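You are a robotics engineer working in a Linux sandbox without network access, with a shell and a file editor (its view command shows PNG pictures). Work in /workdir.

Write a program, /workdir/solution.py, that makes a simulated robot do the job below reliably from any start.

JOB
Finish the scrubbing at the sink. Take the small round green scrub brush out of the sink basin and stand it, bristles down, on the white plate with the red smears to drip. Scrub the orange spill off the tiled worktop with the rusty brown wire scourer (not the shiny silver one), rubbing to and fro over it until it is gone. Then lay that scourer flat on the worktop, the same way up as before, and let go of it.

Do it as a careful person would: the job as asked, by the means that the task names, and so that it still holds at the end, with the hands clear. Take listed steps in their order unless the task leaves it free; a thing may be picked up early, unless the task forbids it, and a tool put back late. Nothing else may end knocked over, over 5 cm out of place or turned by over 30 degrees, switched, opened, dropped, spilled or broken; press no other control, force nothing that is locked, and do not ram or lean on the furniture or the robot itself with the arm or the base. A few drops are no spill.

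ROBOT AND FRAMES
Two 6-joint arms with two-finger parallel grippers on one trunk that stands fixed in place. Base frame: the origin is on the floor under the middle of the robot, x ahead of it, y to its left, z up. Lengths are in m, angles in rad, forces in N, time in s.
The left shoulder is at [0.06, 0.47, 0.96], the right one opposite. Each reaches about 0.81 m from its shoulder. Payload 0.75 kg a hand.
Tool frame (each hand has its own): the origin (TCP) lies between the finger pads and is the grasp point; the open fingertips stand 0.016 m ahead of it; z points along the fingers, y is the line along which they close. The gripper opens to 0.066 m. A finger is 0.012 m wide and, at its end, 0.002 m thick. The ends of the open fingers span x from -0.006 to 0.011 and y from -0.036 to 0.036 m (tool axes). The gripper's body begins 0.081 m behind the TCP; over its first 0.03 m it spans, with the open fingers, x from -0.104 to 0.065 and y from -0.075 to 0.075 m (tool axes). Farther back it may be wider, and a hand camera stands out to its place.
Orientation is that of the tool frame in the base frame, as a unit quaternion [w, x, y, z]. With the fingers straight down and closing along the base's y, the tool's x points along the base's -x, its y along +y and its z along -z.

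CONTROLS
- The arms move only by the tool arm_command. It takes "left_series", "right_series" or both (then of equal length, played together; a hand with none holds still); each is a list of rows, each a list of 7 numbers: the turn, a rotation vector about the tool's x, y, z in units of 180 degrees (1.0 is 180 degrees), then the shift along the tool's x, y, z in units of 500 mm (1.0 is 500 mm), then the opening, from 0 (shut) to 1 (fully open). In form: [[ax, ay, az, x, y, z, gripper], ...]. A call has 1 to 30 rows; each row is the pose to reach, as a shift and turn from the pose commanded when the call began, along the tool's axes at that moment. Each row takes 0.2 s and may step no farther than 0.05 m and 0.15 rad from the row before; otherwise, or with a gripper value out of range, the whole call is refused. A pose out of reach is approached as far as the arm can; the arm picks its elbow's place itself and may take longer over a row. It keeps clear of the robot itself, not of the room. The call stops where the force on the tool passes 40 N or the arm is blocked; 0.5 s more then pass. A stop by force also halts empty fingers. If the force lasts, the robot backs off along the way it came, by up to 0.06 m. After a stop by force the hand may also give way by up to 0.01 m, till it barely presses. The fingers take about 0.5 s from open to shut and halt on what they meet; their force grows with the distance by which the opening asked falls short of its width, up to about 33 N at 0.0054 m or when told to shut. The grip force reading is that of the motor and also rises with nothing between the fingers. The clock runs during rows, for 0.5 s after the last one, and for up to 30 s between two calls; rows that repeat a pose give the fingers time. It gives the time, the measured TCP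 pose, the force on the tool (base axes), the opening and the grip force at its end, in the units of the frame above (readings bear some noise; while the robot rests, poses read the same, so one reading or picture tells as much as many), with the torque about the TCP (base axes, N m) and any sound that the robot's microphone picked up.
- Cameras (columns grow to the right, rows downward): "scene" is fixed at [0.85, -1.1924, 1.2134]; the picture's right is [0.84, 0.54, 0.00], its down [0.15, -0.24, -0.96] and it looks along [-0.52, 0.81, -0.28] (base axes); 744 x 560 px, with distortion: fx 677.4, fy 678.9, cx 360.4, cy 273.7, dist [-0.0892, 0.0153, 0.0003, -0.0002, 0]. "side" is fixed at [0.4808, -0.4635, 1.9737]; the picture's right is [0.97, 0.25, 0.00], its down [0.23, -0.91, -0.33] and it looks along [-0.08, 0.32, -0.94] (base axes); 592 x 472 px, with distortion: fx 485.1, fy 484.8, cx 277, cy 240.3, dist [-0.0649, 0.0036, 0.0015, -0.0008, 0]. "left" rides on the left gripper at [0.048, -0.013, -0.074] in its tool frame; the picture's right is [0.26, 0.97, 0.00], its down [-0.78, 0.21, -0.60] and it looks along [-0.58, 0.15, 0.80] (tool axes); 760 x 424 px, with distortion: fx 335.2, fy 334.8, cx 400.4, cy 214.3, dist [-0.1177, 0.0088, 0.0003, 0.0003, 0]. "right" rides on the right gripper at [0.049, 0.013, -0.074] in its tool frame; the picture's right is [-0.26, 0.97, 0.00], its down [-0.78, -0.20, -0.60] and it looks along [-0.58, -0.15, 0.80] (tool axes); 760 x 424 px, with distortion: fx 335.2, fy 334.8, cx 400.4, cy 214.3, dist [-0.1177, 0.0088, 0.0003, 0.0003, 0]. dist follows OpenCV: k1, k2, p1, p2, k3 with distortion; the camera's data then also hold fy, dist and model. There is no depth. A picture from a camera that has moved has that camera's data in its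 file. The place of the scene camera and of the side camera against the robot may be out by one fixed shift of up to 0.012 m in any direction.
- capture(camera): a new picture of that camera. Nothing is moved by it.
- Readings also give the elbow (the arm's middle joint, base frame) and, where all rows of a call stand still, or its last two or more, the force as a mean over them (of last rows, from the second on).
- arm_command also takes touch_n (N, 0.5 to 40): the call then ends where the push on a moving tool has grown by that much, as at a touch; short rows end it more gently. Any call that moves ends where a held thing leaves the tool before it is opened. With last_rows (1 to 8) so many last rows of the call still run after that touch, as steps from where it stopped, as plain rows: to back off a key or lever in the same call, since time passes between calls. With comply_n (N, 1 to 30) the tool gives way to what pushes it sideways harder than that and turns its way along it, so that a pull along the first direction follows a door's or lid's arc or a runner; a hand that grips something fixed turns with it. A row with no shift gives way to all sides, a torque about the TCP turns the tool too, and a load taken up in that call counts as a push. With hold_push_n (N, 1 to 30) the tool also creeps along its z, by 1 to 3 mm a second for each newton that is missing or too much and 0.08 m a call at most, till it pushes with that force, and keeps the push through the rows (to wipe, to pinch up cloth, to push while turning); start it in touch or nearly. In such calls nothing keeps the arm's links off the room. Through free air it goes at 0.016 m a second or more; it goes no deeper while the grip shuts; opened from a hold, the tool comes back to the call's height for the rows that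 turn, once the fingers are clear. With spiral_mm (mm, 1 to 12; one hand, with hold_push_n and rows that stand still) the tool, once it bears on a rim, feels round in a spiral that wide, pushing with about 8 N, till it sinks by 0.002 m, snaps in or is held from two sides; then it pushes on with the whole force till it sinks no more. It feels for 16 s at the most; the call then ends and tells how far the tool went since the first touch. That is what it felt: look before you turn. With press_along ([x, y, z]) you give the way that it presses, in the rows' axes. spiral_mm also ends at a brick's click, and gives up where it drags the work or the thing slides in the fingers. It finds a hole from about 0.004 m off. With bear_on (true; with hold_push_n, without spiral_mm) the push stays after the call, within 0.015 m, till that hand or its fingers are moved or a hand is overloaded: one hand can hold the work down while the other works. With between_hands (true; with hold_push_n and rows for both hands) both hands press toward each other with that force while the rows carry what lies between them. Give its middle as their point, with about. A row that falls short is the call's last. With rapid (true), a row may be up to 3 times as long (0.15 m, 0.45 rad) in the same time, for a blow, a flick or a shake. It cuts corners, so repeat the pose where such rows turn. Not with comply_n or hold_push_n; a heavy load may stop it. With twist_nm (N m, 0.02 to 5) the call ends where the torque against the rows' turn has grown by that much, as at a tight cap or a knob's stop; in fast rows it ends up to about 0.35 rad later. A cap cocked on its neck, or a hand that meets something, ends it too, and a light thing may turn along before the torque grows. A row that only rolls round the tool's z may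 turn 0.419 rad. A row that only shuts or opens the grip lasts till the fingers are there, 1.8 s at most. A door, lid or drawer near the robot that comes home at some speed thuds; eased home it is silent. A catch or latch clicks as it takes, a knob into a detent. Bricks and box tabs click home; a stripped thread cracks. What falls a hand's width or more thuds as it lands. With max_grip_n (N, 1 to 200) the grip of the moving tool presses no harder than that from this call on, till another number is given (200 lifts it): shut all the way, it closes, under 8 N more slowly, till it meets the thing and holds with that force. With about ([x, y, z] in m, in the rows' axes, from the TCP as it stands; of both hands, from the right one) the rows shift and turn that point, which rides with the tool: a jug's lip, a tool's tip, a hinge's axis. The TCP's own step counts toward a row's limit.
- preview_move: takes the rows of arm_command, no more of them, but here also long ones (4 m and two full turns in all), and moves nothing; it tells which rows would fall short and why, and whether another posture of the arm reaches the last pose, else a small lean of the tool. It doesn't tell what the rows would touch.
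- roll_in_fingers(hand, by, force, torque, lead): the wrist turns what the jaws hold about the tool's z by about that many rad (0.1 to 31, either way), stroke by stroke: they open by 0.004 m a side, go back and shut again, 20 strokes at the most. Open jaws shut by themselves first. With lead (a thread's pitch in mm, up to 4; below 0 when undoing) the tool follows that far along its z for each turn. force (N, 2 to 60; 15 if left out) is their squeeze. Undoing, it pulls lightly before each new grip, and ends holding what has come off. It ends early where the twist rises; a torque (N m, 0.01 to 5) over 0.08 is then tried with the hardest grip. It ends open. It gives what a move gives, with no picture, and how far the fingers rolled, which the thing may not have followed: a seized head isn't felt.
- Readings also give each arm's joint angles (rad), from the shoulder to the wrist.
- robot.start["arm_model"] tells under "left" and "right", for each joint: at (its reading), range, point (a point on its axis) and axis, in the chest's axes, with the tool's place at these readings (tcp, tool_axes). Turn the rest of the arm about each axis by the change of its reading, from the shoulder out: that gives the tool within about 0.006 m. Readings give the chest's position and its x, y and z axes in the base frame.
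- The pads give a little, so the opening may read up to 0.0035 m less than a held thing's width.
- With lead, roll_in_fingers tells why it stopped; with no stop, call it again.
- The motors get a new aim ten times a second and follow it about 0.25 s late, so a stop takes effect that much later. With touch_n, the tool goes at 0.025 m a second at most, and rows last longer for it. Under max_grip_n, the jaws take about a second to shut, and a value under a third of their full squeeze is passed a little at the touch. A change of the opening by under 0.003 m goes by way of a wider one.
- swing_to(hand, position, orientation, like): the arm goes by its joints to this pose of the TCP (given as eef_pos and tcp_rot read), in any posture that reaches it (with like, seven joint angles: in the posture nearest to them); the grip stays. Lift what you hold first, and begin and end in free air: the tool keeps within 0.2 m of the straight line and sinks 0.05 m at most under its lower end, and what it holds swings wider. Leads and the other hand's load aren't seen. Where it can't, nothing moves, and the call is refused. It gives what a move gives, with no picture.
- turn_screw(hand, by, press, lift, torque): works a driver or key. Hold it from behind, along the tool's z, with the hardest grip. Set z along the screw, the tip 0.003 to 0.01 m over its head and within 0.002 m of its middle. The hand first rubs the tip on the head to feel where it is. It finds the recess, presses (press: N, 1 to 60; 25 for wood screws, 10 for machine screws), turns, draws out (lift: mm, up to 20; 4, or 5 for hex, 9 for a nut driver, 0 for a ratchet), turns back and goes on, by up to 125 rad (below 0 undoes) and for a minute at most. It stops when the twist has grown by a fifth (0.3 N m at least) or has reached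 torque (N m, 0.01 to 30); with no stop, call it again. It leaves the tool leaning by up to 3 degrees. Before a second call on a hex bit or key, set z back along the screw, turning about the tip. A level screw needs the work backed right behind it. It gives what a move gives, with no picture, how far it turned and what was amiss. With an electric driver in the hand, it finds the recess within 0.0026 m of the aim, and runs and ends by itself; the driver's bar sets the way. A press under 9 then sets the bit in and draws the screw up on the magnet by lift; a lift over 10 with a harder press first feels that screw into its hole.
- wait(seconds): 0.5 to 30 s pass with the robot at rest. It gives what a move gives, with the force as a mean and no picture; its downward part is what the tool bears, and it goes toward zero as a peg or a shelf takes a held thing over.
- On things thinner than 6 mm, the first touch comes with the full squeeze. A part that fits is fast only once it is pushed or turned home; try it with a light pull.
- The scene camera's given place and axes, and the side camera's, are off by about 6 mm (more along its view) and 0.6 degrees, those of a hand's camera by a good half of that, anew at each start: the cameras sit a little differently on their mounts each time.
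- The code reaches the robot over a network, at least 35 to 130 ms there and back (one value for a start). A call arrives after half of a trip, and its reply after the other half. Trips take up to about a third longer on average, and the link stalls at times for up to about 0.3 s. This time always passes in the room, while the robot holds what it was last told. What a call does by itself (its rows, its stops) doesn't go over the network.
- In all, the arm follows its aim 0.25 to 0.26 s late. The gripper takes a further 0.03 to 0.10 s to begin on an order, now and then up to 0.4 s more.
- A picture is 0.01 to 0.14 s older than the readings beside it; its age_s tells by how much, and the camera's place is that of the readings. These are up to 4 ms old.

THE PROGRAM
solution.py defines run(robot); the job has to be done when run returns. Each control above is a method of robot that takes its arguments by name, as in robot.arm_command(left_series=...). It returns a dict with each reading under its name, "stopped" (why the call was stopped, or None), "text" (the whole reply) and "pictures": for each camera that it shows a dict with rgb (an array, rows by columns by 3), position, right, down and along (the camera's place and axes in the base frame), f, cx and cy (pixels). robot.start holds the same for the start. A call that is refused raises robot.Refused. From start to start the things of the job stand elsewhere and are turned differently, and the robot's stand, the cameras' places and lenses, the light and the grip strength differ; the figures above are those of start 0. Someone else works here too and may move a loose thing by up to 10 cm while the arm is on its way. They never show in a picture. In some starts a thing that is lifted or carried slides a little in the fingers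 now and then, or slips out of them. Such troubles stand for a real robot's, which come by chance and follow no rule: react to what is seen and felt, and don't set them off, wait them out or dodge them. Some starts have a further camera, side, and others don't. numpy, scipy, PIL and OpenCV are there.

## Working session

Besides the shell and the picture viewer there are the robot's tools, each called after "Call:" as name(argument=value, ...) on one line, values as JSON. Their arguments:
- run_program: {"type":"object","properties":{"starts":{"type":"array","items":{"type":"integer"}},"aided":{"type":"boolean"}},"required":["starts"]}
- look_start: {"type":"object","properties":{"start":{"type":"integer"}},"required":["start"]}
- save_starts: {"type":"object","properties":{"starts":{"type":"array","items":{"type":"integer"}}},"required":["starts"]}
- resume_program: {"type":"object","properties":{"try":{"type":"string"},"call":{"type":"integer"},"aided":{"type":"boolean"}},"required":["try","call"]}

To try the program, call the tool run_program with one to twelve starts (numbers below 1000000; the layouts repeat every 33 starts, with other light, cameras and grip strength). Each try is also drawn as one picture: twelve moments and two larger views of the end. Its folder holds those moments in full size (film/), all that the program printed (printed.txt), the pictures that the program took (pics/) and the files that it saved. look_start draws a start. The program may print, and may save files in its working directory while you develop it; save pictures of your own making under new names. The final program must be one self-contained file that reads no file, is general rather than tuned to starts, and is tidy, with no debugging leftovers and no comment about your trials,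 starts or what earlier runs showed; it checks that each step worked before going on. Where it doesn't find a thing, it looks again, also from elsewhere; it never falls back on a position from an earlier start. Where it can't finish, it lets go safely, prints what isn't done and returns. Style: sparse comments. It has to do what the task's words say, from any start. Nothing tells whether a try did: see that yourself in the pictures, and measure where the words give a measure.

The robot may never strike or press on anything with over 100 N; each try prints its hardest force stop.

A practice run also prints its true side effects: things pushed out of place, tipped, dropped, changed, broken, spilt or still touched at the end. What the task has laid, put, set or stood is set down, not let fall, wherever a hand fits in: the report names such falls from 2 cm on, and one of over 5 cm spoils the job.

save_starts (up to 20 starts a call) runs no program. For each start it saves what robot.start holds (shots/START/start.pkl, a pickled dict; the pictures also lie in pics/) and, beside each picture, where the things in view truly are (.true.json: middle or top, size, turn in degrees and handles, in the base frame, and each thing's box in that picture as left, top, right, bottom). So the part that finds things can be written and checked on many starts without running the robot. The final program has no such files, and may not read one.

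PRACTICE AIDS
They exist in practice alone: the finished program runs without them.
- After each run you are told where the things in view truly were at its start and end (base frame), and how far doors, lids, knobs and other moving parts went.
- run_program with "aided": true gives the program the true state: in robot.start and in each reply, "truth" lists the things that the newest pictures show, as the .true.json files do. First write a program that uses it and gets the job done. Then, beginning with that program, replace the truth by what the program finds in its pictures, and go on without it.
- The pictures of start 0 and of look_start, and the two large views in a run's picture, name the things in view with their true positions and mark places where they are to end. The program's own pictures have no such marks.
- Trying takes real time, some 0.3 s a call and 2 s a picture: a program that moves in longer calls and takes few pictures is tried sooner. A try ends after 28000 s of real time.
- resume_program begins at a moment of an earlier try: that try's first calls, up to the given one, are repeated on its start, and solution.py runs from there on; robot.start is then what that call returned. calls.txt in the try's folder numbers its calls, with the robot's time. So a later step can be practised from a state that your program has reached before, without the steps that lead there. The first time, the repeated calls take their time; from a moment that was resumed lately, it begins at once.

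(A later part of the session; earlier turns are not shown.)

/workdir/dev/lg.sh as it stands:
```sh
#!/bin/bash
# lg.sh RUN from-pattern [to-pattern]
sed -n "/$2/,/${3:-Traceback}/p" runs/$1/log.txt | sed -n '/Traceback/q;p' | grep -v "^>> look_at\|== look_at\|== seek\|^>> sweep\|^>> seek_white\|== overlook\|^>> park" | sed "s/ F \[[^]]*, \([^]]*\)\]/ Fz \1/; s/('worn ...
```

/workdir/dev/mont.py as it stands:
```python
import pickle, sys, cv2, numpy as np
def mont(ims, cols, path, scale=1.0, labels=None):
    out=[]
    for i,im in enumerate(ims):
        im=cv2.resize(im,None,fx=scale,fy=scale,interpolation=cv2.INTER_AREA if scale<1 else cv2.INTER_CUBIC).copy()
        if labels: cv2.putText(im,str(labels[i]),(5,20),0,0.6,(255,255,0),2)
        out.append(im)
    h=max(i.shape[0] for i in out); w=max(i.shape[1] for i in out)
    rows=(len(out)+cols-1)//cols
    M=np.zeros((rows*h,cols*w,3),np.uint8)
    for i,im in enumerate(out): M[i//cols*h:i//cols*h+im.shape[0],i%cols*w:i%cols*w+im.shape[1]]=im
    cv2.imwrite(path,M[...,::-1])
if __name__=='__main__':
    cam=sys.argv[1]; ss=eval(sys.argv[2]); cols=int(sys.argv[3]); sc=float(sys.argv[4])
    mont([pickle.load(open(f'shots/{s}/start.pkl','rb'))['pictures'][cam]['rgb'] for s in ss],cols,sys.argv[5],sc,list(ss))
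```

```bash
cd /workdir; cat src/50_kitchen.py src/60_brushjob.py src/70_scrubjob.py src/90_run.py; cat dev/ls.sh dev/last.py dev/v.py dev/crop.py dev/ed.py dev/build.sh dev/res.py
```

```text
class Kitchen:
    """The two arms, and where they have found the sink, the plate and the spill."""

    def __init__(self, robot):
        self.robot = robot
        self.left, self.right = Arm(robot, 'left'), Arm(robot, 'right')
        self.worker = self.helper = None
        self.sink = self.plate = self.spill = self.lookout = None

    def room(self, points):
        if self.sink is None:
            return np.minimum(points[..., 2] - RIM_Z, np.maximum(0.58 - points[..., 0], 1.12 - points[..., 2]))
        return self.sink.distance(points)

    def fixed_views(self):
        for camera in ('side', 'scene'):
            if camera in self.robot.start['pictures']:
                yield View(self.robot.capture(camera=camera)['pictures'][camera])

    def other(self, arm):
        return self.right if arm is self.left else self.left

    def nearer(self, place):
        return min((self.left, self.right), key=lambda arm: apart(arm.shoulder, place))

    def park(self, arm):
        place = at_height(arm.shoulder + [0.25, 0, 0], 1.08)
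        if apart(arm.position, place) > 0.03:
            arm.travel(place, attitude(0), self.room, ROAM_Z)

    def make_way(self, arm):
        other = self.other(arm)
        if other.outward * (other.shoulder[1] - other.position[1]) > 0.05:
            self.park(other)

    def look_at(self, arm, point, distance, lowest=ROAM_Z):
        pose = arm.viewpoint(point, distance, self.room, lowest, 0.47)
        self.make_way(arm)
        arm.travel(*pose, self.room, lowest)
        return arm.look()

    def seek_white(self, arm, edge, guesses, distance, name):
        for guess in guesses:
            for _ in range(3):
                view = self.look_at(arm, at_height(guess, RIM_Z), distance)
                place, share = edge.locate(view, guess, 0.3)
                if share > 0.45 and apart(place, guess) < 0.05:
                    return place, view
                if share < 0.2:
                    break
                guess = place
        raise Failed(f'the {name} was not found')

    def find_sink(self, guesses, distance):
        corner, view = self.seek_white(self.right, sink_edge(), guesses, distance, 'sink')
        self.sink = Sink(corner)
        return view

    def find_plate(self):
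        guesses = self.plate + np.array([[0, 0], [-0.08, 0.05], [0, -0.08]])
        self.plate, view = self.seek_white(self.worker, plate_edge(), guesses, 0.24, 'plate')
        return view

    def overlook(self):
        """The helper's picture from its lookout, and where the plate seems to be in it."""
        for rise in (0.0, 0.04):
            position, axes = self.lookout
            self.helper.travel(position - rise * axes[:, 2], axes, self.room, ROAM_Z)
            view = self.helper.look()
            view.hidden |= self.worker.cover(view)
            plate, share = plate_edge().locate(view, self.plate, 0.15)
            if share > 0.25:
                return view, plate
        raise Failed('the plate is not in sight')

    def survey(self):
        self.park(self.left)
        ahead = np.array([[0.42, -0.1], [0.42, -0.3], [0.42, 0.1]])
        hints = (sink_edge().locate(view, ahead[0], 0.35)[0] for view in self.fixed_views())
        view = self.find_sink(itertools.chain(hints, ahead), 0.3)
        self.plate, _ = plate_edge().locate(view, self.sink.corner + [0.15, 0.2], 0.3)
        self.worker = self.nearer(self.plate - [0, 0.02])
        self.helper = self.other(self.worker)
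        guess = Spill(view, self.plate).middle
        for place in (guess, self.plate - [0.15, 0], self.plate + [0, 0.15]):
            def room(points):
                return np.minimum(self.room(points), np.minimum(apart(points, place), apart(points, self.plate)) - 0.12)

            between = at_height((place + self.plate) / 2, WORKTOP_Z)
            self.lookout = self.helper.viewpoint(between, 0.38, room, 1.09, 0.7)
            self.make_way(self.helper)
            view, self.plate = self.overlook()
            self.spill = Spill(view, self.plate)
            if self.spill.contrast > 0.08 and self.spill.whole:
                return
        raise Failed('the spill was not found')
class BrushJob:
    """From the basin to the plate, by way of the sink's corner where one grip can't do it."""

    def __init__(self, kitchen):
        self.kitchen = kitchen

    def hints(self):
        sink = self.kitchen.sink
        for view in self.kitchen.fixed_views():
            for blob in green_blobs(view):
                point = view.on_plane(np.argwhere(blob).mean(0)[::-1], BASIN_Z + 0.04)[0]
                if sink.inside(point) > -0.03:
                    yield point
        for quarter in ([-1, 1], [1, 1], [-1, -1], [1, -1]):
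            yield at_height(sink.corner + BASIN_MIDDLE + 0.5 * BASIN_HALF * quarter, BASIN_Z + 0.04)
        for offset in ([0, 0], [-0.15, -0.1], [-0.1, 0.15]):
            yield at_height(self.kitchen.plate + offset, WORKTOP_Z + 0.04)

    def seek(self, expected):
        kitchen = self.kitchen
        for point in itertools.chain(expected, self.hints()):
            deep = point[2] < WORKTOP_Z
            try:
                view = kitchen.look_at(kitchen.right if deep else kitchen.worker, point, 0.36 if deep else 0.24,
                                       CARRY_Z if deep else ROAM_Z)
            except Failed:
                continue
            brush = find_brush(view, BASIN_Z) or find_brush(view, WELL_Z)
            if brush is not None:
                return brush
        raise Failed('the brush was not found')

    def choose(self, brush):
        """The arm to take it with, and whether it goes straight to the plate."""
        kitchen = self.kitchen
        well = at_height(kitchen.plate, WELL_Z)
        direct = plan_brush_grip(kitchen.worker, kitchen.sink, brush.foot, brush.yaw, well)[0]
        relayed = plan_brush_grip(kitchen.right, kitchen.sink, brush.foot, brush.yaw, kitchen.sink.ledge)[0]
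        if direct < relayed + 3 or (brush.foot[2] > WORKTOP_Z - 0.05 and np.isfinite(direct)):
            return kitchen.worker, True
        return kitchen.right, False

    def pick(self, arm, brush, goal):
        """Returns the tool axes in which to set it down."""
        kitchen = self.kitchen
        floor = BASIN_Z if brush.foot[2] < WORKTOP_Z - 0.05 else WELL_Z
        kitchen.make_way(arm)
        for _ in range(3):
            _, axes, swivel = plan_brush_grip(arm, kitchen.sink, brush.foot, brush.yaw, goal)
            if axes is None:
                raise Failed('the brush is out of reach')
            arm.travel(brush.middle - axes @ (PAD + [-0.015, 0, 0.085]), axes, kitchen.room, CARRY_Z)
            for back in (0.055, 0.036, 0.0):
                seen = find_brush(arm.look(), floor)
                if seen is None:
                    raise Failed('the brush is no longer where it was')
                moved, brush = apart(seen.foot, brush.foot) > 0.03, seen
                if moved:
                    break
                arm.settle(brush.middle - axes @ (PAD + [0, 0, back]), axes)
            else:
                arm.jaws(SHUT)
                self.check_hold(arm)
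                return turn(UP * swivel) @ axes
        raise Failed('the brush keeps moving')

    def check_hold(self, arm):
        if arm.width < 0.048:
            raise Failed('the brush is not in the fingers')

    def carry(self, arm, goal, axes):
        grip = goal + UP * BRUSH_GRIP_HEIGHT - axes @ PAD
        arm.travel(at_height(grip, CARRY_Z), axes, self.kitchen.room, CARRY_Z)
        self.check_hold(arm)
        arm.settle(grip + 0.028 * UP, axes, 0.004)
        self.check_hold(arm)

    def centre_over_plate(self, arm, axes):
        kitchen = self.kitchen
        for _ in range(3):
            view, plate = kitchen.overlook()
            view.hidden &= ~arm.cover(view)
            held = arm.position + arm.axes @ PAD
            brush = find_brush(view, held[2] - BRUSH_GRIP_HEIGHT)
            offset = plate - (held if brush is None else brush.middle)[:2]
            if np.linalg.norm(offset) < 0.012:
                return
            kitchen.plate = held[:2] + offset
            self.carry(arm, at_height(kitchen.plate, WELL_Z), axes)

    def put(self, arm, floor):
        arm.look()
        landed = arm.touch_down(floor + BRUSH_GRIP_HEIGHT)
        self.check_hold(arm)
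        if not landed:
            raise Failed('the brush met nothing to stand on')
        self.let_go(arm)

    def let_go(self, arm):
        arm.jaws(OPEN)
        arm.shift(-arm.aim_axes[:, 2] * 0.07, step=0.012)

    def stands(self):
        view = self.kitchen.find_plate()
        brush = find_brush(view, WELL_Z)
        return brush is not None and apart(brush.foot, self.kitchen.plate) < 0.04

    def do(self):
        kitchen, expected = self.kitchen, []
        for _ in range(7):
            brush = self.seek(expected)
            arm, direct = self.choose(brush)
            goal = at_height(kitchen.plate, WELL_Z) if direct else kitchen.sink.ledge
            try:
                expected = [brush.middle]
                axes = self.pick(arm, brush, goal)
                expected = []
                self.carry(arm, goal, axes)
                expected = [goal + UP * BRUSH_GRIP_HEIGHT]
                if direct:
                    self.centre_over_plate(arm, axes)
                self.put(arm, goal[2])
            except Failed as trouble:
                print(f'Trying again: {trouble}.')
                self.let_go(arm)
                continue
            if direct and self.stands():
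                return
        raise Failed('the brush would not stand on the plate')
class ScrubJob:
    """The scourer is wider than the open jaws: they are pushed down over it, and it is held down to get them off."""

    def __init__(self, kitchen):
        self.kitchen = kitchen
        self.level = None

    def seek(self, expected):
        kitchen = self.kitchen
        around = kitchen.sink.corner + np.array([[0.04, 0.33], [-0.02, 0.15], [0.1, 0.5], [0.25, 0.35]])
        for place in [*expected, *around]:
            view = kitchen.look_at(kitchen.nearer(place), at_height(place, SCOURER_Z), 0.3)
            scourer = find_scourer(view, place, 0.22)
            if scourer is not None:
                return scourer
        raise Failed('the rusty scourer was not found')

    def feel_worktop(self, arm, scourer):
        """The height of the TCP at which the fingertips touch the worktop beside the scourer."""
        kitchen = self.kitchen
        spots = scourer[:2] + 0.085 * heading(np.linspace(0, 2 * np.pi, 24, endpoint=False))
        crowded = ((apart(spots, kitchen.plate) < PLATE_RADIUS + 0.055) * 1.0 + (kitchen.sink.margin(spots) < 0.04)
                   + 0.5 * (apart(spots[:, None], kitchen.spill.cells).min(1) < 0.04))
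        spot = spots[np.argmin(crowded + apart(spots, kitchen.spill.middle))]
        above = at_height(spot, WORKTOP_Z + 0.04)
        arm.travel(above, arm.upright(above, -arm.outward * np.pi / 2), kitchen.room, CARRY_Z)
        if not arm.touch_down(WORKTOP_Z + FINGERTIP):
            raise Failed('the worktop was not felt')
        return arm.position[2]

    def grip(self, arm, scourer):
        kitchen = self.kitchen
        kitchen.make_way(arm)
        self.level = self.feel_worktop(arm, scourer)
        axes = arm.upright(scourer + 0.05 * UP, -arm.outward * np.pi / 2)

        def over(height):
            return at_height(scourer - axes @ TIP, self.level + height)

        arm.travel(over(0.065), axes, kitchen.room, CARRY_Z)
        for _ in range(5):
            view = arm.look()
            view.position -= UP * (self.level - FINGERTIP - WORKTOP_Z)
            scourer = find_scourer(view, scourer, 0.12)
            if scourer is None:
                raise Failed('the scourer is no longer where it was')
            if apart(arm.position, over(0)) < 0.0025 and arm.position[2] < over(0.055)[2]:
                break
            arm.settle(over(0.045), axes, 0.002)
            arm.through([(arm.aim + 0.02 * UP, arm.aim_axes), (arm.aim - 0.005 * UP, arm.aim_axes)])
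        arm.shift(over(0.016) - arm.position, step=0.01)
        for _ in range(3):
            arm.shift((over(0.005) - arm.position) * [0.5, 0.5, 1], step=0.005)
            if arm.position[2] < over(0.0068)[2]:
                break
        arm.look()
        arm.jaws(SHUT)
        arm.look()
        low = at_height(arm.position, self.level - 0.006)
        arm.through([(low + axes[:, 1] * offset, axes) for offset in (0, 0.012, -0.012, 0.012, -0.012, 0)], step=0.012)
        self.check_hold(arm)
        arm.look()

    def check_hold(self, arm):
        if arm.width < 0.012:
            raise Failed('the scourer is not in the fingers')

    def sweep(self, arm, place, height, yaw=None):
        """Take the scourer to a place along an arc round the plate, by default lying across that arc."""
        plate = self.kitchen.plate
        (radius, angle), (last_radius, last_angle) = polar(arm.aim, plate), polar(place, plate)
        first_yaw = np.arctan2(-arm.aim_axes[1, 0], -arm.aim_axes[0, 0])
        count = int(np.ceil(apart(arm.aim, place) / 0.025)) + 1
        course = np.linspace([radius, angle, first_yaw], [last_radius, last_angle, last_angle if yaw is None else yaw], count + 1)
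        places = [(at_height(plate - r * heading(a), self.level + height), y) for r, a, y in course]
        arm.through([(place, arm.upright(place, y)) for place, y in places])
        self.check_hold(arm)

    def rub(self, arm, cells):
        kitchen = self.kitchen
        for count, place in enumerate(plan_strokes(cells, kitchen.sink, kitchen.plate)):
            self.sweep(arm, place, -0.003 if count else 0.025)
            if count % 5 in (1, 4):
                next(kitchen.fixed_views())

    def residue(self, arm):
        """What the helper still sees of the spill, with the scourer at either end of it in turn."""
        kitchen = self.kitchen
        found = []
        for side in (-1, 1):
            self.sweep(arm, kitchen.spill.middle + [0, 0.06 * side], 0.012, 0.0)
            view, plate = kitchen.overlook()
            found.append(kitchen.spill.residue(view, plate, arm.position) + kitchen.plate - plate)
        return np.concatenate(found)

    def lay(self, arm, shared=False):
        kitchen = self.kitchen
        helper = kitchen.other(arm)
        place, yaw = plan_release(arm, helper, kitchen.sink, kitchen.plate, kitchen.spill.middle, shared)
        kitchen.make_way(arm)
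        self.sweep(arm, place, 0.02, yaw)
        arm.move(at_height(place, self.level - 0.004), step=0.012)
        arm.jaws(OPEN)
        aside, pin = attitude(yaw, -ASIDE_TILT), attitude(yaw, PIN_TILT)
        arm.move(at_height(place, self.level - 0.002), aside)
        arm.look()
        middle = arm.position + arm.axes @ PAD
        pinning = at_height(middle[:2], WORKTOP_Z + 0.029) - pin @ TIP
        helper.travel(pinning - 0.07 * pin[:, 2] + 0.02 * UP, pin, kitchen.room, ROAM_Z)
        helper.look()
        helper.jaws(0.3)
        helper.move(pinning + 0.015 * UP, step=0.02)
        helper.settle(pinning + 0.02 * UP, pin, 0.005)
        helper.shift((pinning[2] - helper.position[2]) * UP, step=0.01)
        helper.shift(min(pinning[2] - helper.position[2], 0) * UP, step=0.01)
        helper.look()
        arm.shift(-0.08 * aside[:, 2], step=0.012)
        arm.look()
        arm.shift(-0.05 * aside[:, 2])
        helper.shift(0.06 * UP, step=0.015, then=OPEN)
        return place

    def do(self):
        kitchen, arm = self.kitchen, self.kitchen.worker
        scourer = self.seek([])
        if not arm.reaches(scourer + 0.06 * UP, attitude(arm.bearing(scourer))):
            self.grip(kitchen.helper, scourer)
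            scourer = self.seek([self.lay(kitchen.helper, shared=True)])
        self.grip(arm, scourer)
        cells = kitchen.spill.cells + kitchen.plate - kitchen.spill.plate
        for _ in range(2):
            self.rub(arm, cells)
            cells = self.residue(arm)
            if len(cells) == 0:
                break
        self.seek([self.lay(arm)])
def run(robot):
    kitchen = Kitchen(robot)
    kitchen.survey()
    BrushJob(kitchen).do()
    ScrubJob(kitchen).do()
    kitchen.park(kitchen.helper)
    kitchen.park(kitchen.worker)
#!/bin/bash
/workdir/dev/lg.sh "$@" | sed 's/B\[[^)]*)//; s/ lag [^]]*\]//; s/ t[0-9.]* \[/ [/; s/^#[0-9]* //' | grep -v "^!! \(rub\|do\)" | cut -c1-90
import sys,glob
from common import *
x0,y0,x1,y1=map(int,sys.argv[3].split(','))
n=int(sys.argv[1])
fs=[f for p in sys.argv[4:] for f in sorted(glob.glob(f'/workdir/runs/{p}*.png'))[-n:]]
mont([np.ascontiguousarray((255*(cv2.imread(f)[y0:y1,x0:x1,::-1]/255)**0.7).astype(np.uint8)) for f in fs],n,'/workdir/dev/m1.jpg',float(sys.argv[2]),[f.split('start')[1].split('/')[0]+':'+os.path.basename(f)[:3] for f in fs])
import sys,glob
from common import *
fs=[f for n in sys.argv[3:] for f in sorted(glob.glob(f'/workdir/runs/{n}*.png')+glob.glob(f'/workdir/runs/{n}*.jpg'))]
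mont([cv2.imread(f)[...,::-1] for f in fs],int(sys.argv[1]),'/workdir/dev/m1.jpg',float(sys.argv[2]),[f.split('start')[1].split('/')[0]+':'+os.path.basename(f)[:-4] for f in fs])
import sys,glob
from common import *
x0,y0,x1,y1=map(int,sys.argv[3].split(','))
fs=[f for n in sys.argv[4:] for f in sorted(glob.glob(f'/workdir/runs/{n}*.png')) if '/000_' not in f]
mont([np.ascontiguousarray((255*(cv2.imread(f)[y0:y1,x0:x1,::-1]/255)**0.7).astype(np.uint8)) for f in fs],int(sys.argv[1]),'/workdir/dev/m1.jpg',float(sys.argv[2]),[os.path.basename(f)[:3] for f in fs])
import re
def sub(f,a,b):
    f='/workdir/'+f; s=open(f).read(); assert a in s,(f,a); open(f,'w').write(s.replace(a,b,1))
def func(f,name,new):
    """Replace a def (top level or method) by new text."""
    f='/workdir/'+f; s=open(f).read()
    m=re.search(r'^( *)def '+name+r'\(.*?(?=\n+(?:^\1(?:def |@)|^(?:def |class )|\Z))',s,re.S|re.M); assert m,(f,name)
    rest=s[m.end():]
    open(f,'w').write(s[:m.start()]+new.strip('\n')+(rest if new else rest.lstrip('\n')))
#!/bin/bash
# usage: build.sh [extra files appended]
cd /workdir
python3 - "$@" <<'P'
import glob,sys
core='\n\n\n'.join(open(f).read().strip('\n') for f in sorted(glob.glob('src/*.py')))+'\n'
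open('dev/core.py','w').write(core)
open('solution.py','w').write(core+''.join('\n\n'+open(f).read() for f in sys.argv[1:]))
P
python3 -m py_compile solution.py
def _resumed(robot, lag=(0,0,0), side='left', opening=0.0):
    robot.start.setdefault('arm_model', {'left': {'point': [0, [0.06, 0.47, 0.0]]}, 'right': {'point': [0, [0.06, -0.47, 0.0]]}})
    job = Job(robot); arm = getattr(job, side); arm.aim = arm.aim - np.array(lag) / 1000; arm.opening = opening
    return job, arm, job.other(arm)
def _note(arm, w, tag):
    r = arm.robot.r.capture(camera=w.side); s = [t for t in r['truth'] if 'rusty' in t['name']]
    a = arm.reading; h = arm.side
    s = s[0] if s else {}
    _log('@', tag, a['time'], a[h + '_eef_pos'], _fmt(arm.axes), 'Fz', a[h + '_force'][2], 'w', a[h + '_grip_width'], a[h + '_finger_force'], '|', s.get('centre'), s.get('foot_top_z'), s.get('size'), s.get('tilt'))
```

```bash
cd /workdir; ls runs | tail -8; ls runs/023_start22 runs/023_start22/pics; dev/ls.sh 023_start22 '@' | head -120
```

```text
021_start32
021_start9
022_start22
022_start32
022_start4
022_start9
023_start22
023_start9
runs/023_start22:
calls.txt
film
film.png
log.txt
pics
printed.txt
solution.py

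runs/023_start22/pics:
000_left.json
000_left.png
000_right.json
000_right.png
000_scene.json
000_scene.png
000_side.json
000_side.png
004_left.json
004_left.png
006_left.json
006_left.png
014_left.json
014_left.png
022_scene.json
022_scene.png
023_left.json
023_left.png
025_left.json
025_left.png
027_left.json
027_left.png
029_left.json
029_left.png
030_scene.json
030_scene.png
032_left.json
032_left.png
034_left.json
034_left.png
035_scene.json
035_scene.png
037_left.json
037_left.png
038_scene.json
038_scene.png
043_side.json
043_side.png
048_side.json
048_side.png
052_side.json
052_side.png
057_side.json
057_side.png
060_side.json
060_side.png
066_side.json
066_side.png
069_side.json
069_side.png
075_side.json
075_side.png
076_left.json
076_left.png
082_left.json
082_left.png
085_right.json
085_right.png
091_right.json
091_right.png
094_left.json
094_left.png
100_left.json
100_left.png
@ side
>> seek ([.449 .326 .92])
r n14 [.3116 -.4698 1.0766] <y-0 t-1 l1> Fz 7.8 w .066 .0  
l n6 [.3791 .3268 1.1215] <y-20 t-6 l-1> Fz -12.8 w .066 .0  
pic left  S[.449 .326 .92] 167.0)
   == find_scourer [.4471 .3294 .9205]
   == plan_release ([.375 .145] .9634)
l n13 [.4737 .3645 .9656] <y55 t-1 l-1> Fz 6.4 w .066 .0  
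pic left  S[.449 .326 .92] 167.0)
l n3 [.4741 .3648 .9279] <y55 t-0 l-1> Fz 5.8 w .066 .0  
l n11 [.4742 .3647 .9197] <y55 t-0 l-1> Fz -4.2 w .0658 .0 {'touch_n': 5} row 5: touch
l n11 [.4732 .3648 .9194] <y55 t-1 l-0> Fz .6 w .066 .1 {'touch_n': 5} row 4: touch
l n2 [.4644 .3528 .9198] <y56 t-0 l0> Fz 3.1 w .066 .0  
l n13 [.3881 .1667 .9238] <y55 t-0 l-0> Fz -4.0 w .066 .0  
pic left  S[.376 .147 .921]
r n19 [.3194 .0635 .9967] <y55 t49 l1> Fz 6.1 w .066 .1  
r n1 [.3195 .0632 .9949] <y55 t49 l0> Fz 6.8 w .0228 .1 {'then': .35} 
r n4 [.3408 .0987 .9428] <y55 t48 l0> Fz .4 w .0228 .1  
r n1 [.3432 .103 .9504] <y55 t49 l0> Fz -2.4 w .0228 .1  
r n2 [.3453 .1056 .9393] <y55 t49 l0> Fz 6.7 w .0228 .1  
r n1 [.3455 .1061 .9309] <y55 t49 l0> Fz 6.7 w .0228 .0  
pic scene  S[.377 .145 .921]
pic left  S[.377 .145 .921]
l n4 [.3789 .1523 .9238] <y56 t-0 l-0> Fz -3.6 w .066 .1  
pic left  S[.372 .138 .92]
l n2 [.3749 .1454 .924] <y56 t0 l-0> Fz -3.0 w .066 .0  
pic left  S[.372 .136 .92]
l n2 [.3693 .1382 .9231] <y55 t0 l-0> Fz -3.3 w .066 .0  
pic left  S[.37 .139 .92]
pic scene  S[.37 .139 .92]
r n6 [.3227 .0692 .9774] <y55 t48 l-0> Fz -2.4 w .0228 .0  
pic left  S[.368 .132 .921]
l n1 [.3667 .1345 .9259] <y55 t-0 l0> Fz -4.7 w .066 .1  
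pic left  S[.367 .132 .922]
pic scene  S[.367 .132 .922]
l n1 [.3666 .1338 .9262] <y55 t-0 l0> Fz .5 w .0204 26.0 {'then': .0} 
pic left  S[.367 .132 .922]
pic scene  S[.367 .132 .922]
r n19 [.3091 -.4691 1.0744] <y0 t-0 l1> Fz -8.8 w .0228 .1  
>> rub left arr(577 2)
l n17 [.3526 .1915 .9391] <y-20 t-2 l0> Fz .9 w .0178 32.0  
l n9 [.3585 .038 .9239] <y23 t0 l-0> Fz -1.2 w .0178 32.5  
pic side  S[.36 .035 .92]
l n8 [.3515 .1851 .923] <y-21 t0 l-1> Fz 10.1 w .018 32.6  
l n8 [.3576 .0375 .9243] <y23 t0 l-0> Fz -.1 w .0178 32.4  
l n8 [.3514 .1859 .9226] <y-21 t0 l-1> Fz 8.5 w .018 33.0  
pic side  S[.353 .184 .92]
l n2 [.3729 .1885 .9241] <y-22 t0 l-0> Fz 1.4 w .0178 32.6  
l n8 [.3829 .0411 .9251] <y25 t0 l-0> Fz -1.3 w .0178 32.4  
pic side  S[.384 .038 .92]
l n8 [.375 .1805 .9226] <y-22 t0 l-1> Fz 9.9 w .018 33.2  
l n8 [.3823 .0413 .9245] <y26 t0 l-1> Fz -1.5 w .018 32.9  
l n8 [.3735 .1806 .9216] <y-22 t0 l-1> Fz 8.5 w .018 33.9  
pic side  S[.375 .178 .919]
l n2 [.3951 .1803 .9235] <y-22 t-0 l-0> Fz -.5 w .018 32.8  
l n14 [.4046 .0516 .9233] <y26 t0 l-0> Fz -3.2 w .018 32.6  
pic side  S[.406 .049 .92]
l n14 [.3954 .1709 .922] <y-23 t0 l-1> Fz 10.0 w .018 33.0  
l n14 [.4043 .0518 .9234] <y26 t-0 l-0> Fz -2.9 w .018 32.5  
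l n14 [.3967 .1722 .9224] <y-23 t1 l-1> Fz 10.1 w .0182 32.9  
pic side  S[.399 .17 .92]
l n2 [.4169 .1703 .9236] <y-22 t1 l-1> Fz -.7 w .018 33.1  
l n12 [.425 .0609 .9237] <y26 t-0 l-0> Fz -4.2 w .0178 32.3  
pic side  S[.427 .059 .92]
l n12 [.4174 .1609 .9228] <y-23 t0 l-1> Fz 10.6 w .0182 32.9  
l n12 [.4248 .0608 .9243] <y26 t0 l-0> Fz -2.7 w .0178 32.3  
l n12 [.4168 .1613 .9228] <y-22 t0 l-1> Fz 10.7 w .018 33.6  
pic side  S[.419 .158 .92]
pic left  S[.419 .158 .92]
>> lay left
   == plan_release ([.375 .145] .9634)
l n17 [.3764 .1451 .9334] <y55 t-0 l1> Fz 2.6 w .0175 31.3  
l n2 [.3764 .144 .923] <y55 t-0 l-0> Fz 11.3 w .0182 33.3  
l n1 [.3762 .1438 .9232] <y55 t-0 l-0> Fz -.9 w .066 .1 {'then': 1.0} 
l n5 [.3765 .1423 .9272] <y55 t-27 l-1> Fz 4.3 w .066 .1  
pic left  S[.376 .142 .922]
r n20 [.3375 .0805 1.0071] <y55 t55 l1> Fz 3.1 w .0228 .0  
pic right  S[.376 .143 .922]
r n1 [.3379 .0811 1.0062] <y55 t55 l1> Fz 4.1 w .0199 .1 {'then': .3} 
r n4 [.3678 .1292 .9583] <y55 t55 l1> Fz -1.5 w .0199 .1  
r n1 [.3698 .1316 .9639] <y56 t55 l-0> Fz -1.9 w .0199 .0  
r n2 [.3713 .1338 .9531] <y55 t56 l-0> Fz 7.2 w .0199 .2  
r n1 [.3715 .1347 .9496] <y55 t57 l0> Fz 9.2 w .0199 .1  
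pic right  S[.376 .143 .92]
l n7 [.3933 .1739 .9763] <y55 t-27 l2> Fz -8.8 w .066 .0  
pic left  S[.375 .146 .92]
l n2 [.4072 .1916 1.0211] <y55 t-27 l2> Fz -8.6 w .066 .1  
r n4 [.3705 .1325 .9657] <y55 t53 l-0> Fz -8.7 w .0658 .1 {'then': 1.0} 
   == lay [.375 .145]
>> seek ([.375 .145])
r n22 [.308 -.4682 1.0752] <y-0 t-1 l1> Fz -9.3 w .0658 .1  
l n17 [.3182 .1728 1.1154] <y-45 t-7 l-0> Fz 5.2 w .066 .2  
pic left  S[.378 .162 .92]
   == find_scourer [.3758 .1663 .9205]
```

```bash
cd /workdir/dev; python3 v.py 4 0.55 023_start22/pics/0{06,14,23,25,27,29,32,34,37,76,82,94}_left 023_start22/pics/100_left 023_start22/pics/0{85,91}_right; cp m1.jpg m2.jpg; python3 crop.py 4 2 180,20,400,200 023_start22/pics/*_side
```

```text
(no output)
```

View /workdir/dev/m2.jpg

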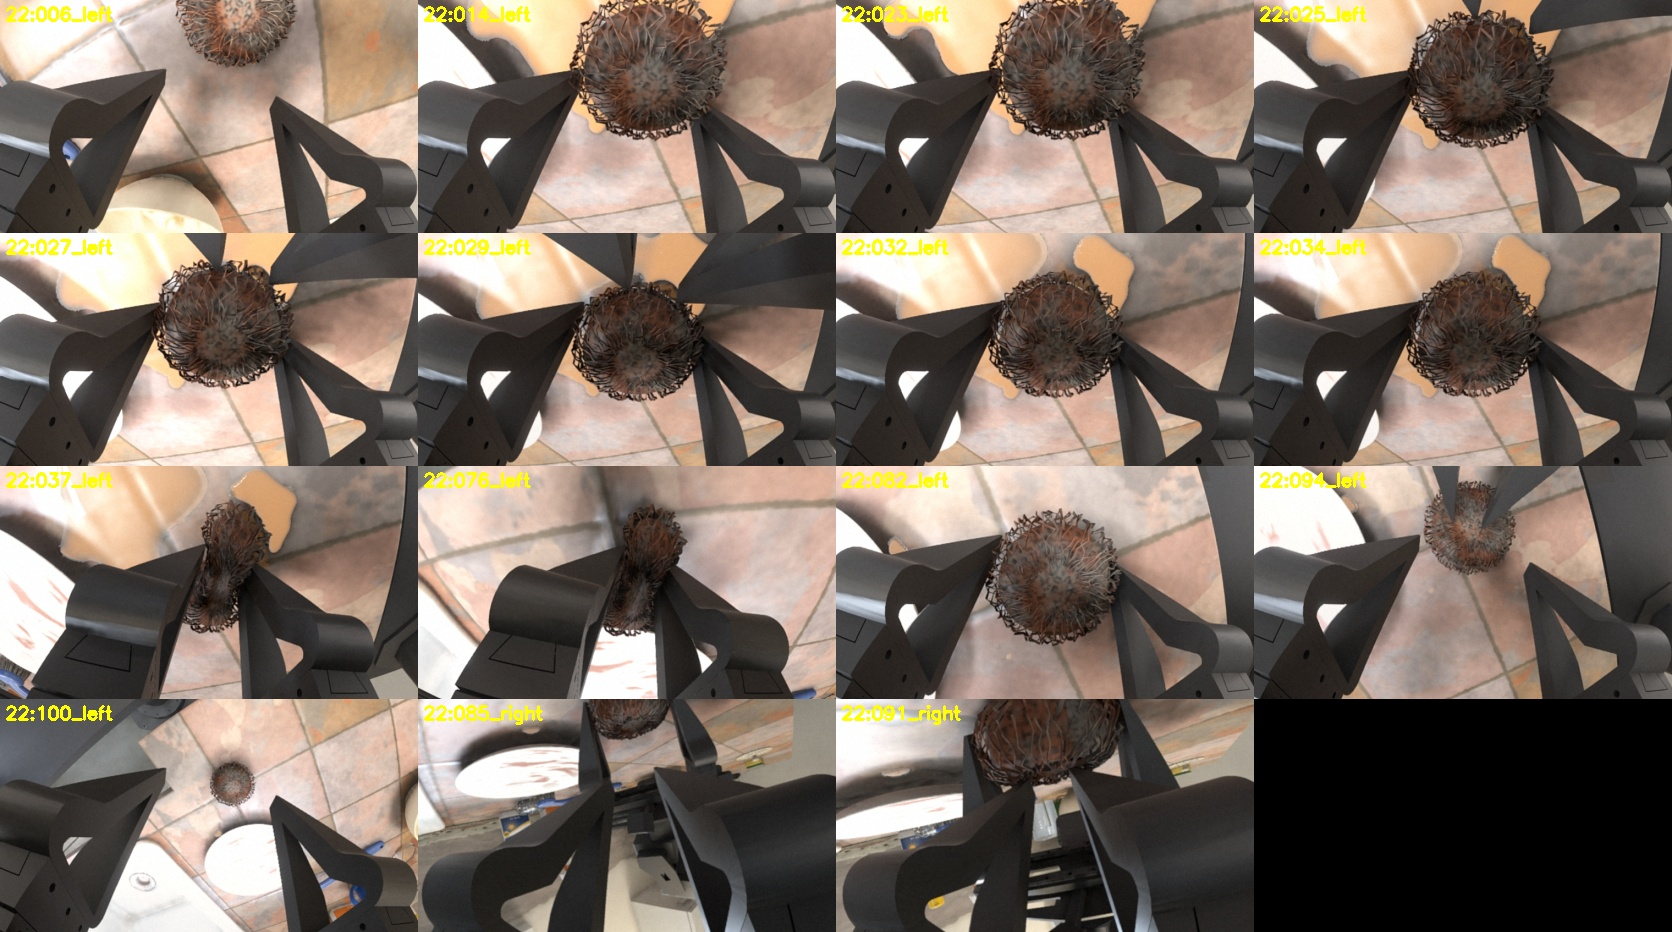

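View /workdir/dev/m1.jpg

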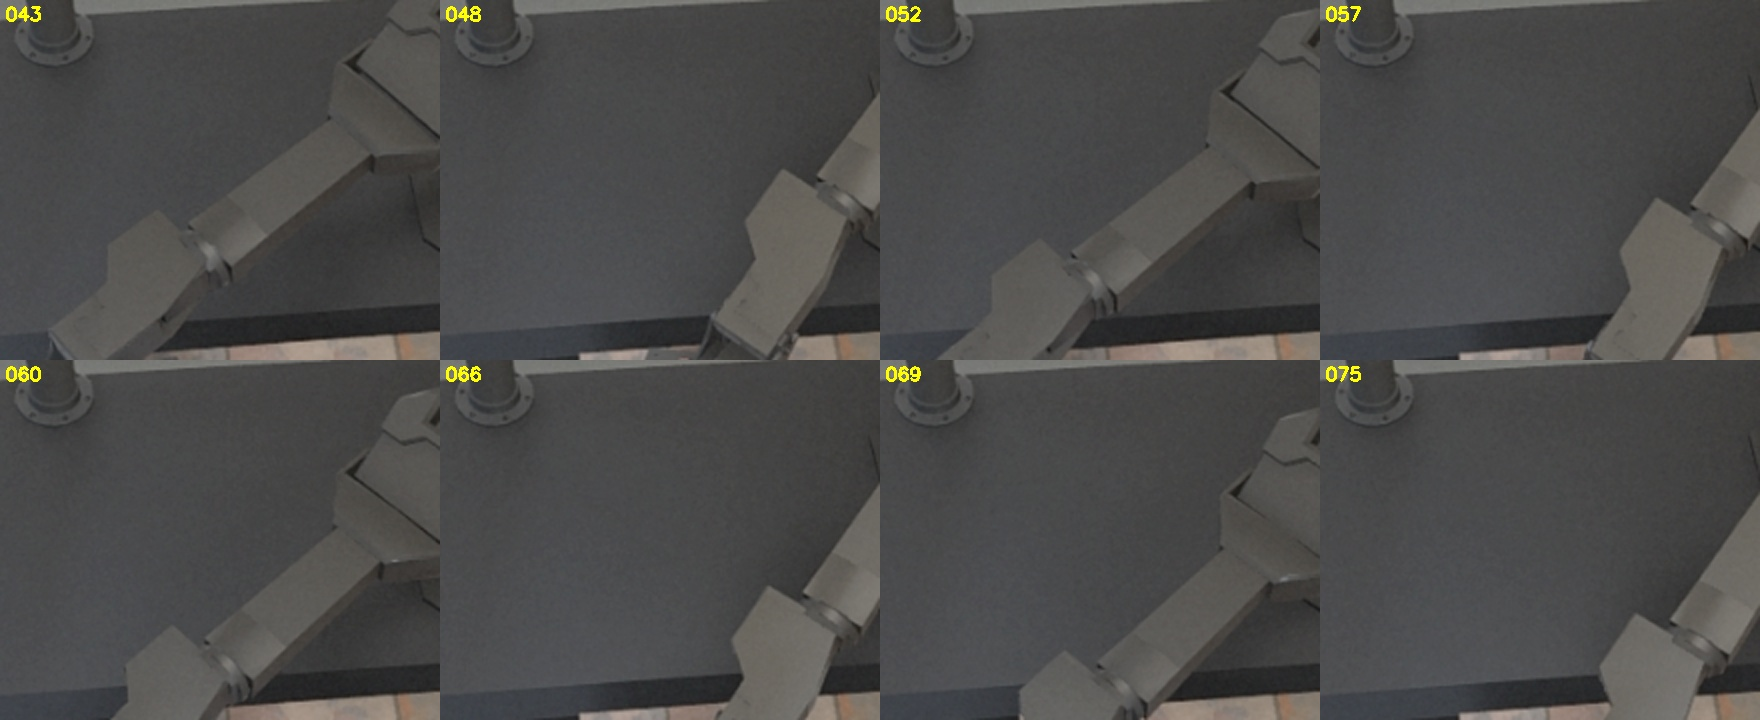

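```bash
cd /workdir/dev; python3 v.py 2 1.2 023_start22/pics/0{04,82,94}_left 023_start22/pics/100_left; cp m1.jpg m2.jpg;  python3 crop.py 4 2 170,200,390,380 023_start22/pics/*_side; cat ../runs/023_start22/printed.txt | tail -30
```

```text
real 373 s; failures: []
```

View /workdir/dev/m2.jpg

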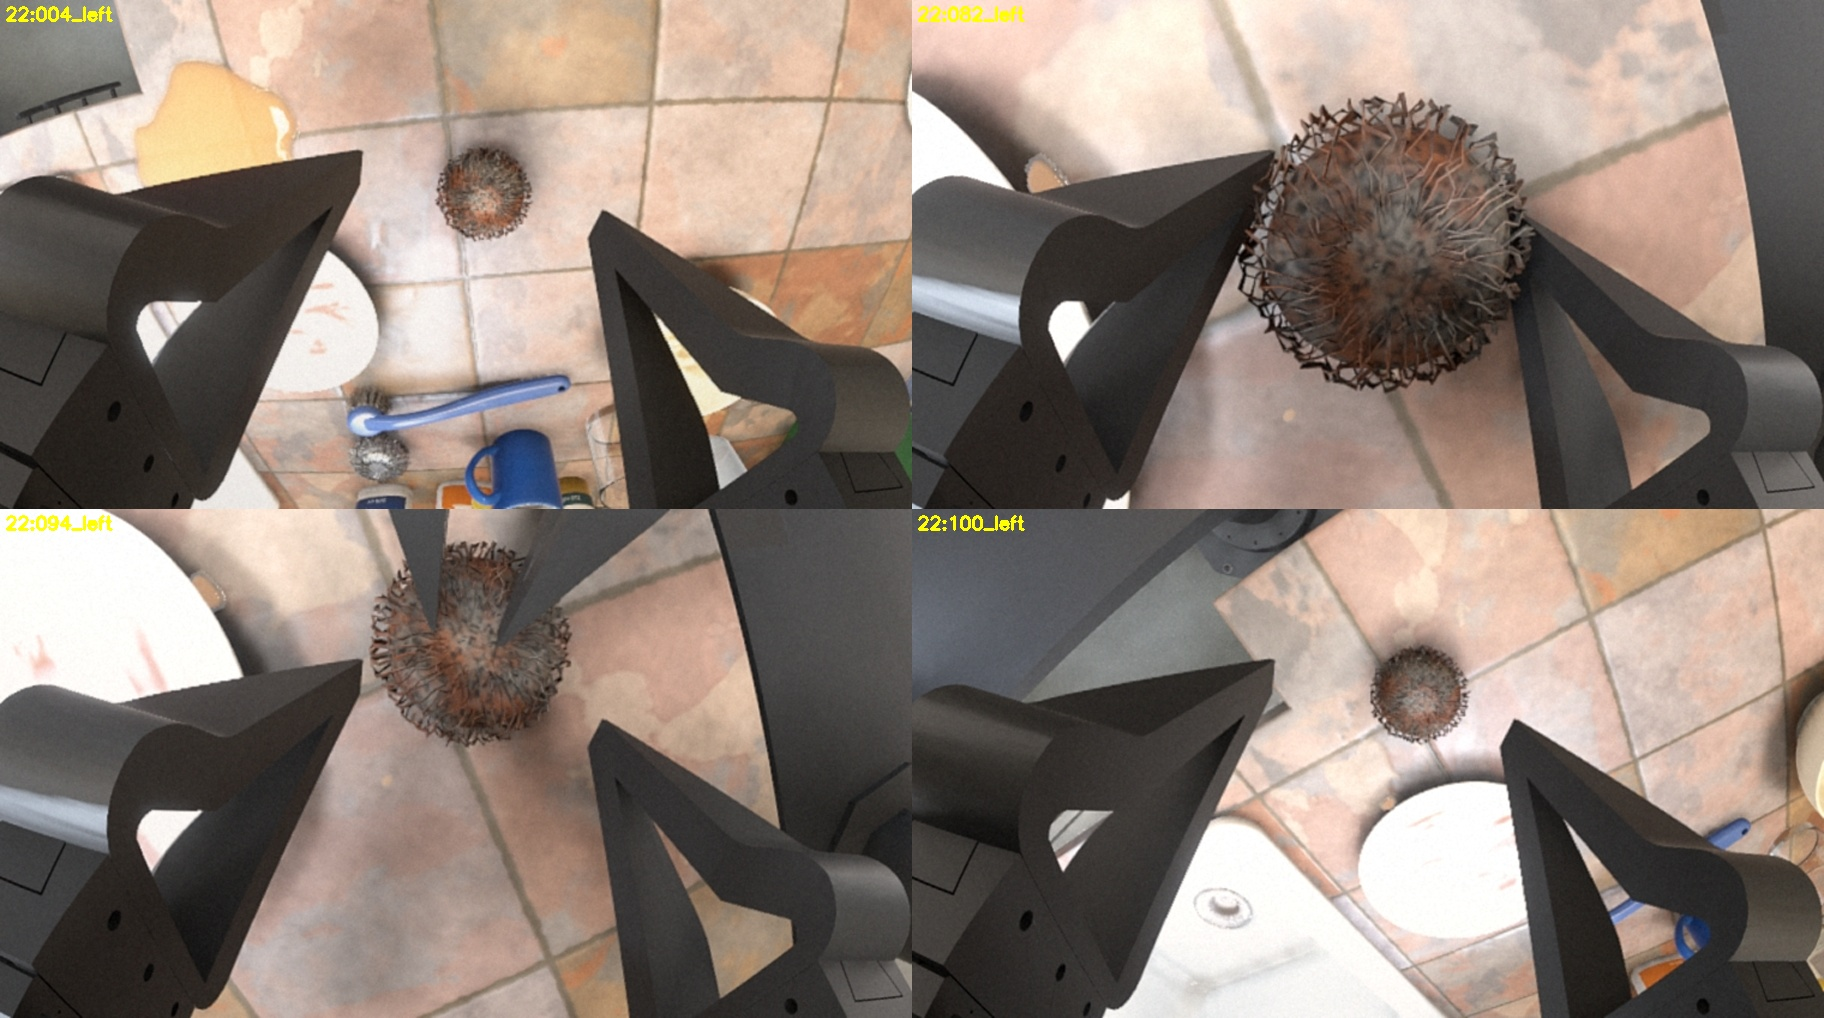

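```bash
cd /workdir/dev; cat helpers.py common.py; cat ../runs/023_start22/pics/023_left.json | head -c 900; echo; cat lg.sh; ./ls.sh 023_start9 '@' | sed -n 8,50p
```

```text
from common import *
from core import *
CAM={'left':(np.array([0.0485,-0.0127,-0.0741]),np.array([[0.257,0.966,0],[-0.775,0.206,-0.597],[-0.577,0.154,0.802]])),
     'right':(np.array([0.0485,0.0127,-0.0741]),np.array([[-0.257,0.966,0],[-0.775,-0.206,-0.597],[-0.577,-0.154,0.802]]))}
def handview(f,shift=None,width=0.066):
    side='left' if 'left' in os.path.basename(f) else 'right'
    v=View(loadpic(f)); c,A=CAM[side]
    R=Rotation.from_matrix(v.axes.T@A).as_matrix(); p=v.position-R@c
    if shift is None: shift=camera_shift(v,p,R)
    if shift is None: shift=np.zeros(3)
    v.position=v.position+R@shift; v.hidden|=finger_mask(v,p,R,width); v.tool=(p,R); v.shift=shift; v.pivot=p; v.slack=0.035
    return v
STARTS=sorted(int(x) for x in os.listdir('/workdir/shots'))
import pickle, json, glob, sys, os, cv2
import numpy as np
sys.path.insert(0,'/workdir/dev')
from mont import mont
def load(s):
    d=pickle.load(open(f'/workdir/shots/{s}/start.pkl','rb'))
    T={}
    for f in glob.glob(f'/workdir/shots/{s}/pics/*.true.json'):
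        for t in json.load(open(f))['things']: T[t['name']]=t
    return d,T
def loadpic(path):
    p=json.load(open(path[:-4]+'.json'))
    for k in ('position','right','down','along','dist'): p[k]=np.array(p[k],float)
    p['rgb']=cv2.imread(path)[...,::-1].copy()
    return p
def project(p,X):
    X=np.asarray(X,float); R=np.array([p['right'],p['down'],p['along']])
    c=(X-p['position'])@R.T
    z=np.maximum(c[...,2],1e-6)
    x=c[...,0]/z;y=c[...,1]/z
    k1,k2,p1,p2,k3=p['dist']; r2=x*x+y*y
    g=1+k1*r2+k2*r2**2+k3*r2**3
    u=p['f']*(x*g+2*p1*x*y+p2*(r2+2*x*x))+p['cx']; v=p['fy']*(y*g+p1*(r2+2*y*y)+2*p2*x*y)+p['cy']
    bad=(c[...,2]<1e-3)|(r2>4)
    return np.stack([np.where(bad,-1e4,u),np.where(bad,-1e4,v)],-1)
def rays(p,uv):
    uv=np.asarray(uv,float).reshape(-1,1,2)
    K=np.array([[p['f'],0,p['cx']],[0,p['fy'],p['cy']],[0,0,1]])
    n=cv2.undistortPointsIter(uv,K,np.array(p['dist'],float),None,None,(3,50,1e-9)).reshape(-1,2)
    R=np.array([p['right'],p['down'],p['along']])
    d=np.c_[n,np.ones(len(n))]@R
    return d/np.linalg.norm(d,axis=1,keepdims=True)
def onplane(p,uv,z):
    d=rays(p,uv); t=(z-p['position'][2])/d[:,2]
    return p['position']+d*t[:,None]
def ortho(p,x0,x1,y0,y1,z,res):
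    xs=x1-res*np.arange(round((x1-x0)/res)); ys=y1-res*np.arange(round((y1-y0)/res))
    G=np.stack(np.meshgrid(xs,ys,indexing='ij')+(np.full((len(xs),len(ys)),z),),-1)
    uv=project(p,G).astype(np.float32)
    return cv2.remap(p['rgb'],uv[...,0],uv[...,1],cv2.INTER_CUBIC)
def triang(ps,uvs):
    A=np.zeros((3,3));b=np.zeros(3)
    for p,uv in zip(ps,uvs):
        d=rays(p,uv)[0]; M=np.eye(3)-np.outer(d,d); A+=M;b+=M@p['position']
    return np.linalg.solve(A,b)
{"position": [0.3743, 0.1209, 0.9985], "right": [-0.9365, 0.3494, 0.032], "down": [0.3046, 0.7643, 0.5684], "along": [0.1741, 0.542, -0.8222], "f": 335.2, "cx": 400.4, "cy": 214.3, "fy": 334.8, "dist": [-0.1177, 0.0088, 0.0003, 0.0003, 0], "model": "radial", "age_s": 0.088}
#!/bin/bash
# lg.sh RUN from-pattern [to-pattern]
sed -n "/$2/,/${3:-Traceback}/p" runs/$1/log.txt | sed -n '/Traceback/q;p' | grep -v "^>> look_at\|== look_at\|== seek\|^>> sweep\|^>> seek_white\|== overlook\|^>> park" | sed "s/ F \[[^]]*, \([^]]*\)\]/ Fz \1/; s/('worn rusty', /S/; s/('palm scrub', /B/; s/, None)//; s/stopped in row/row/; s/ (left hand)//; s/ (right hand)//; s/, / /g; s/\b0\././g; s/the force on the tool changed.*/touch/; s/ middle=/ /; s/ axis=\[[^]]*\]//" | cut -c1-125sed: can't read runs/023_start9/log.txt: No such file or directory
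```

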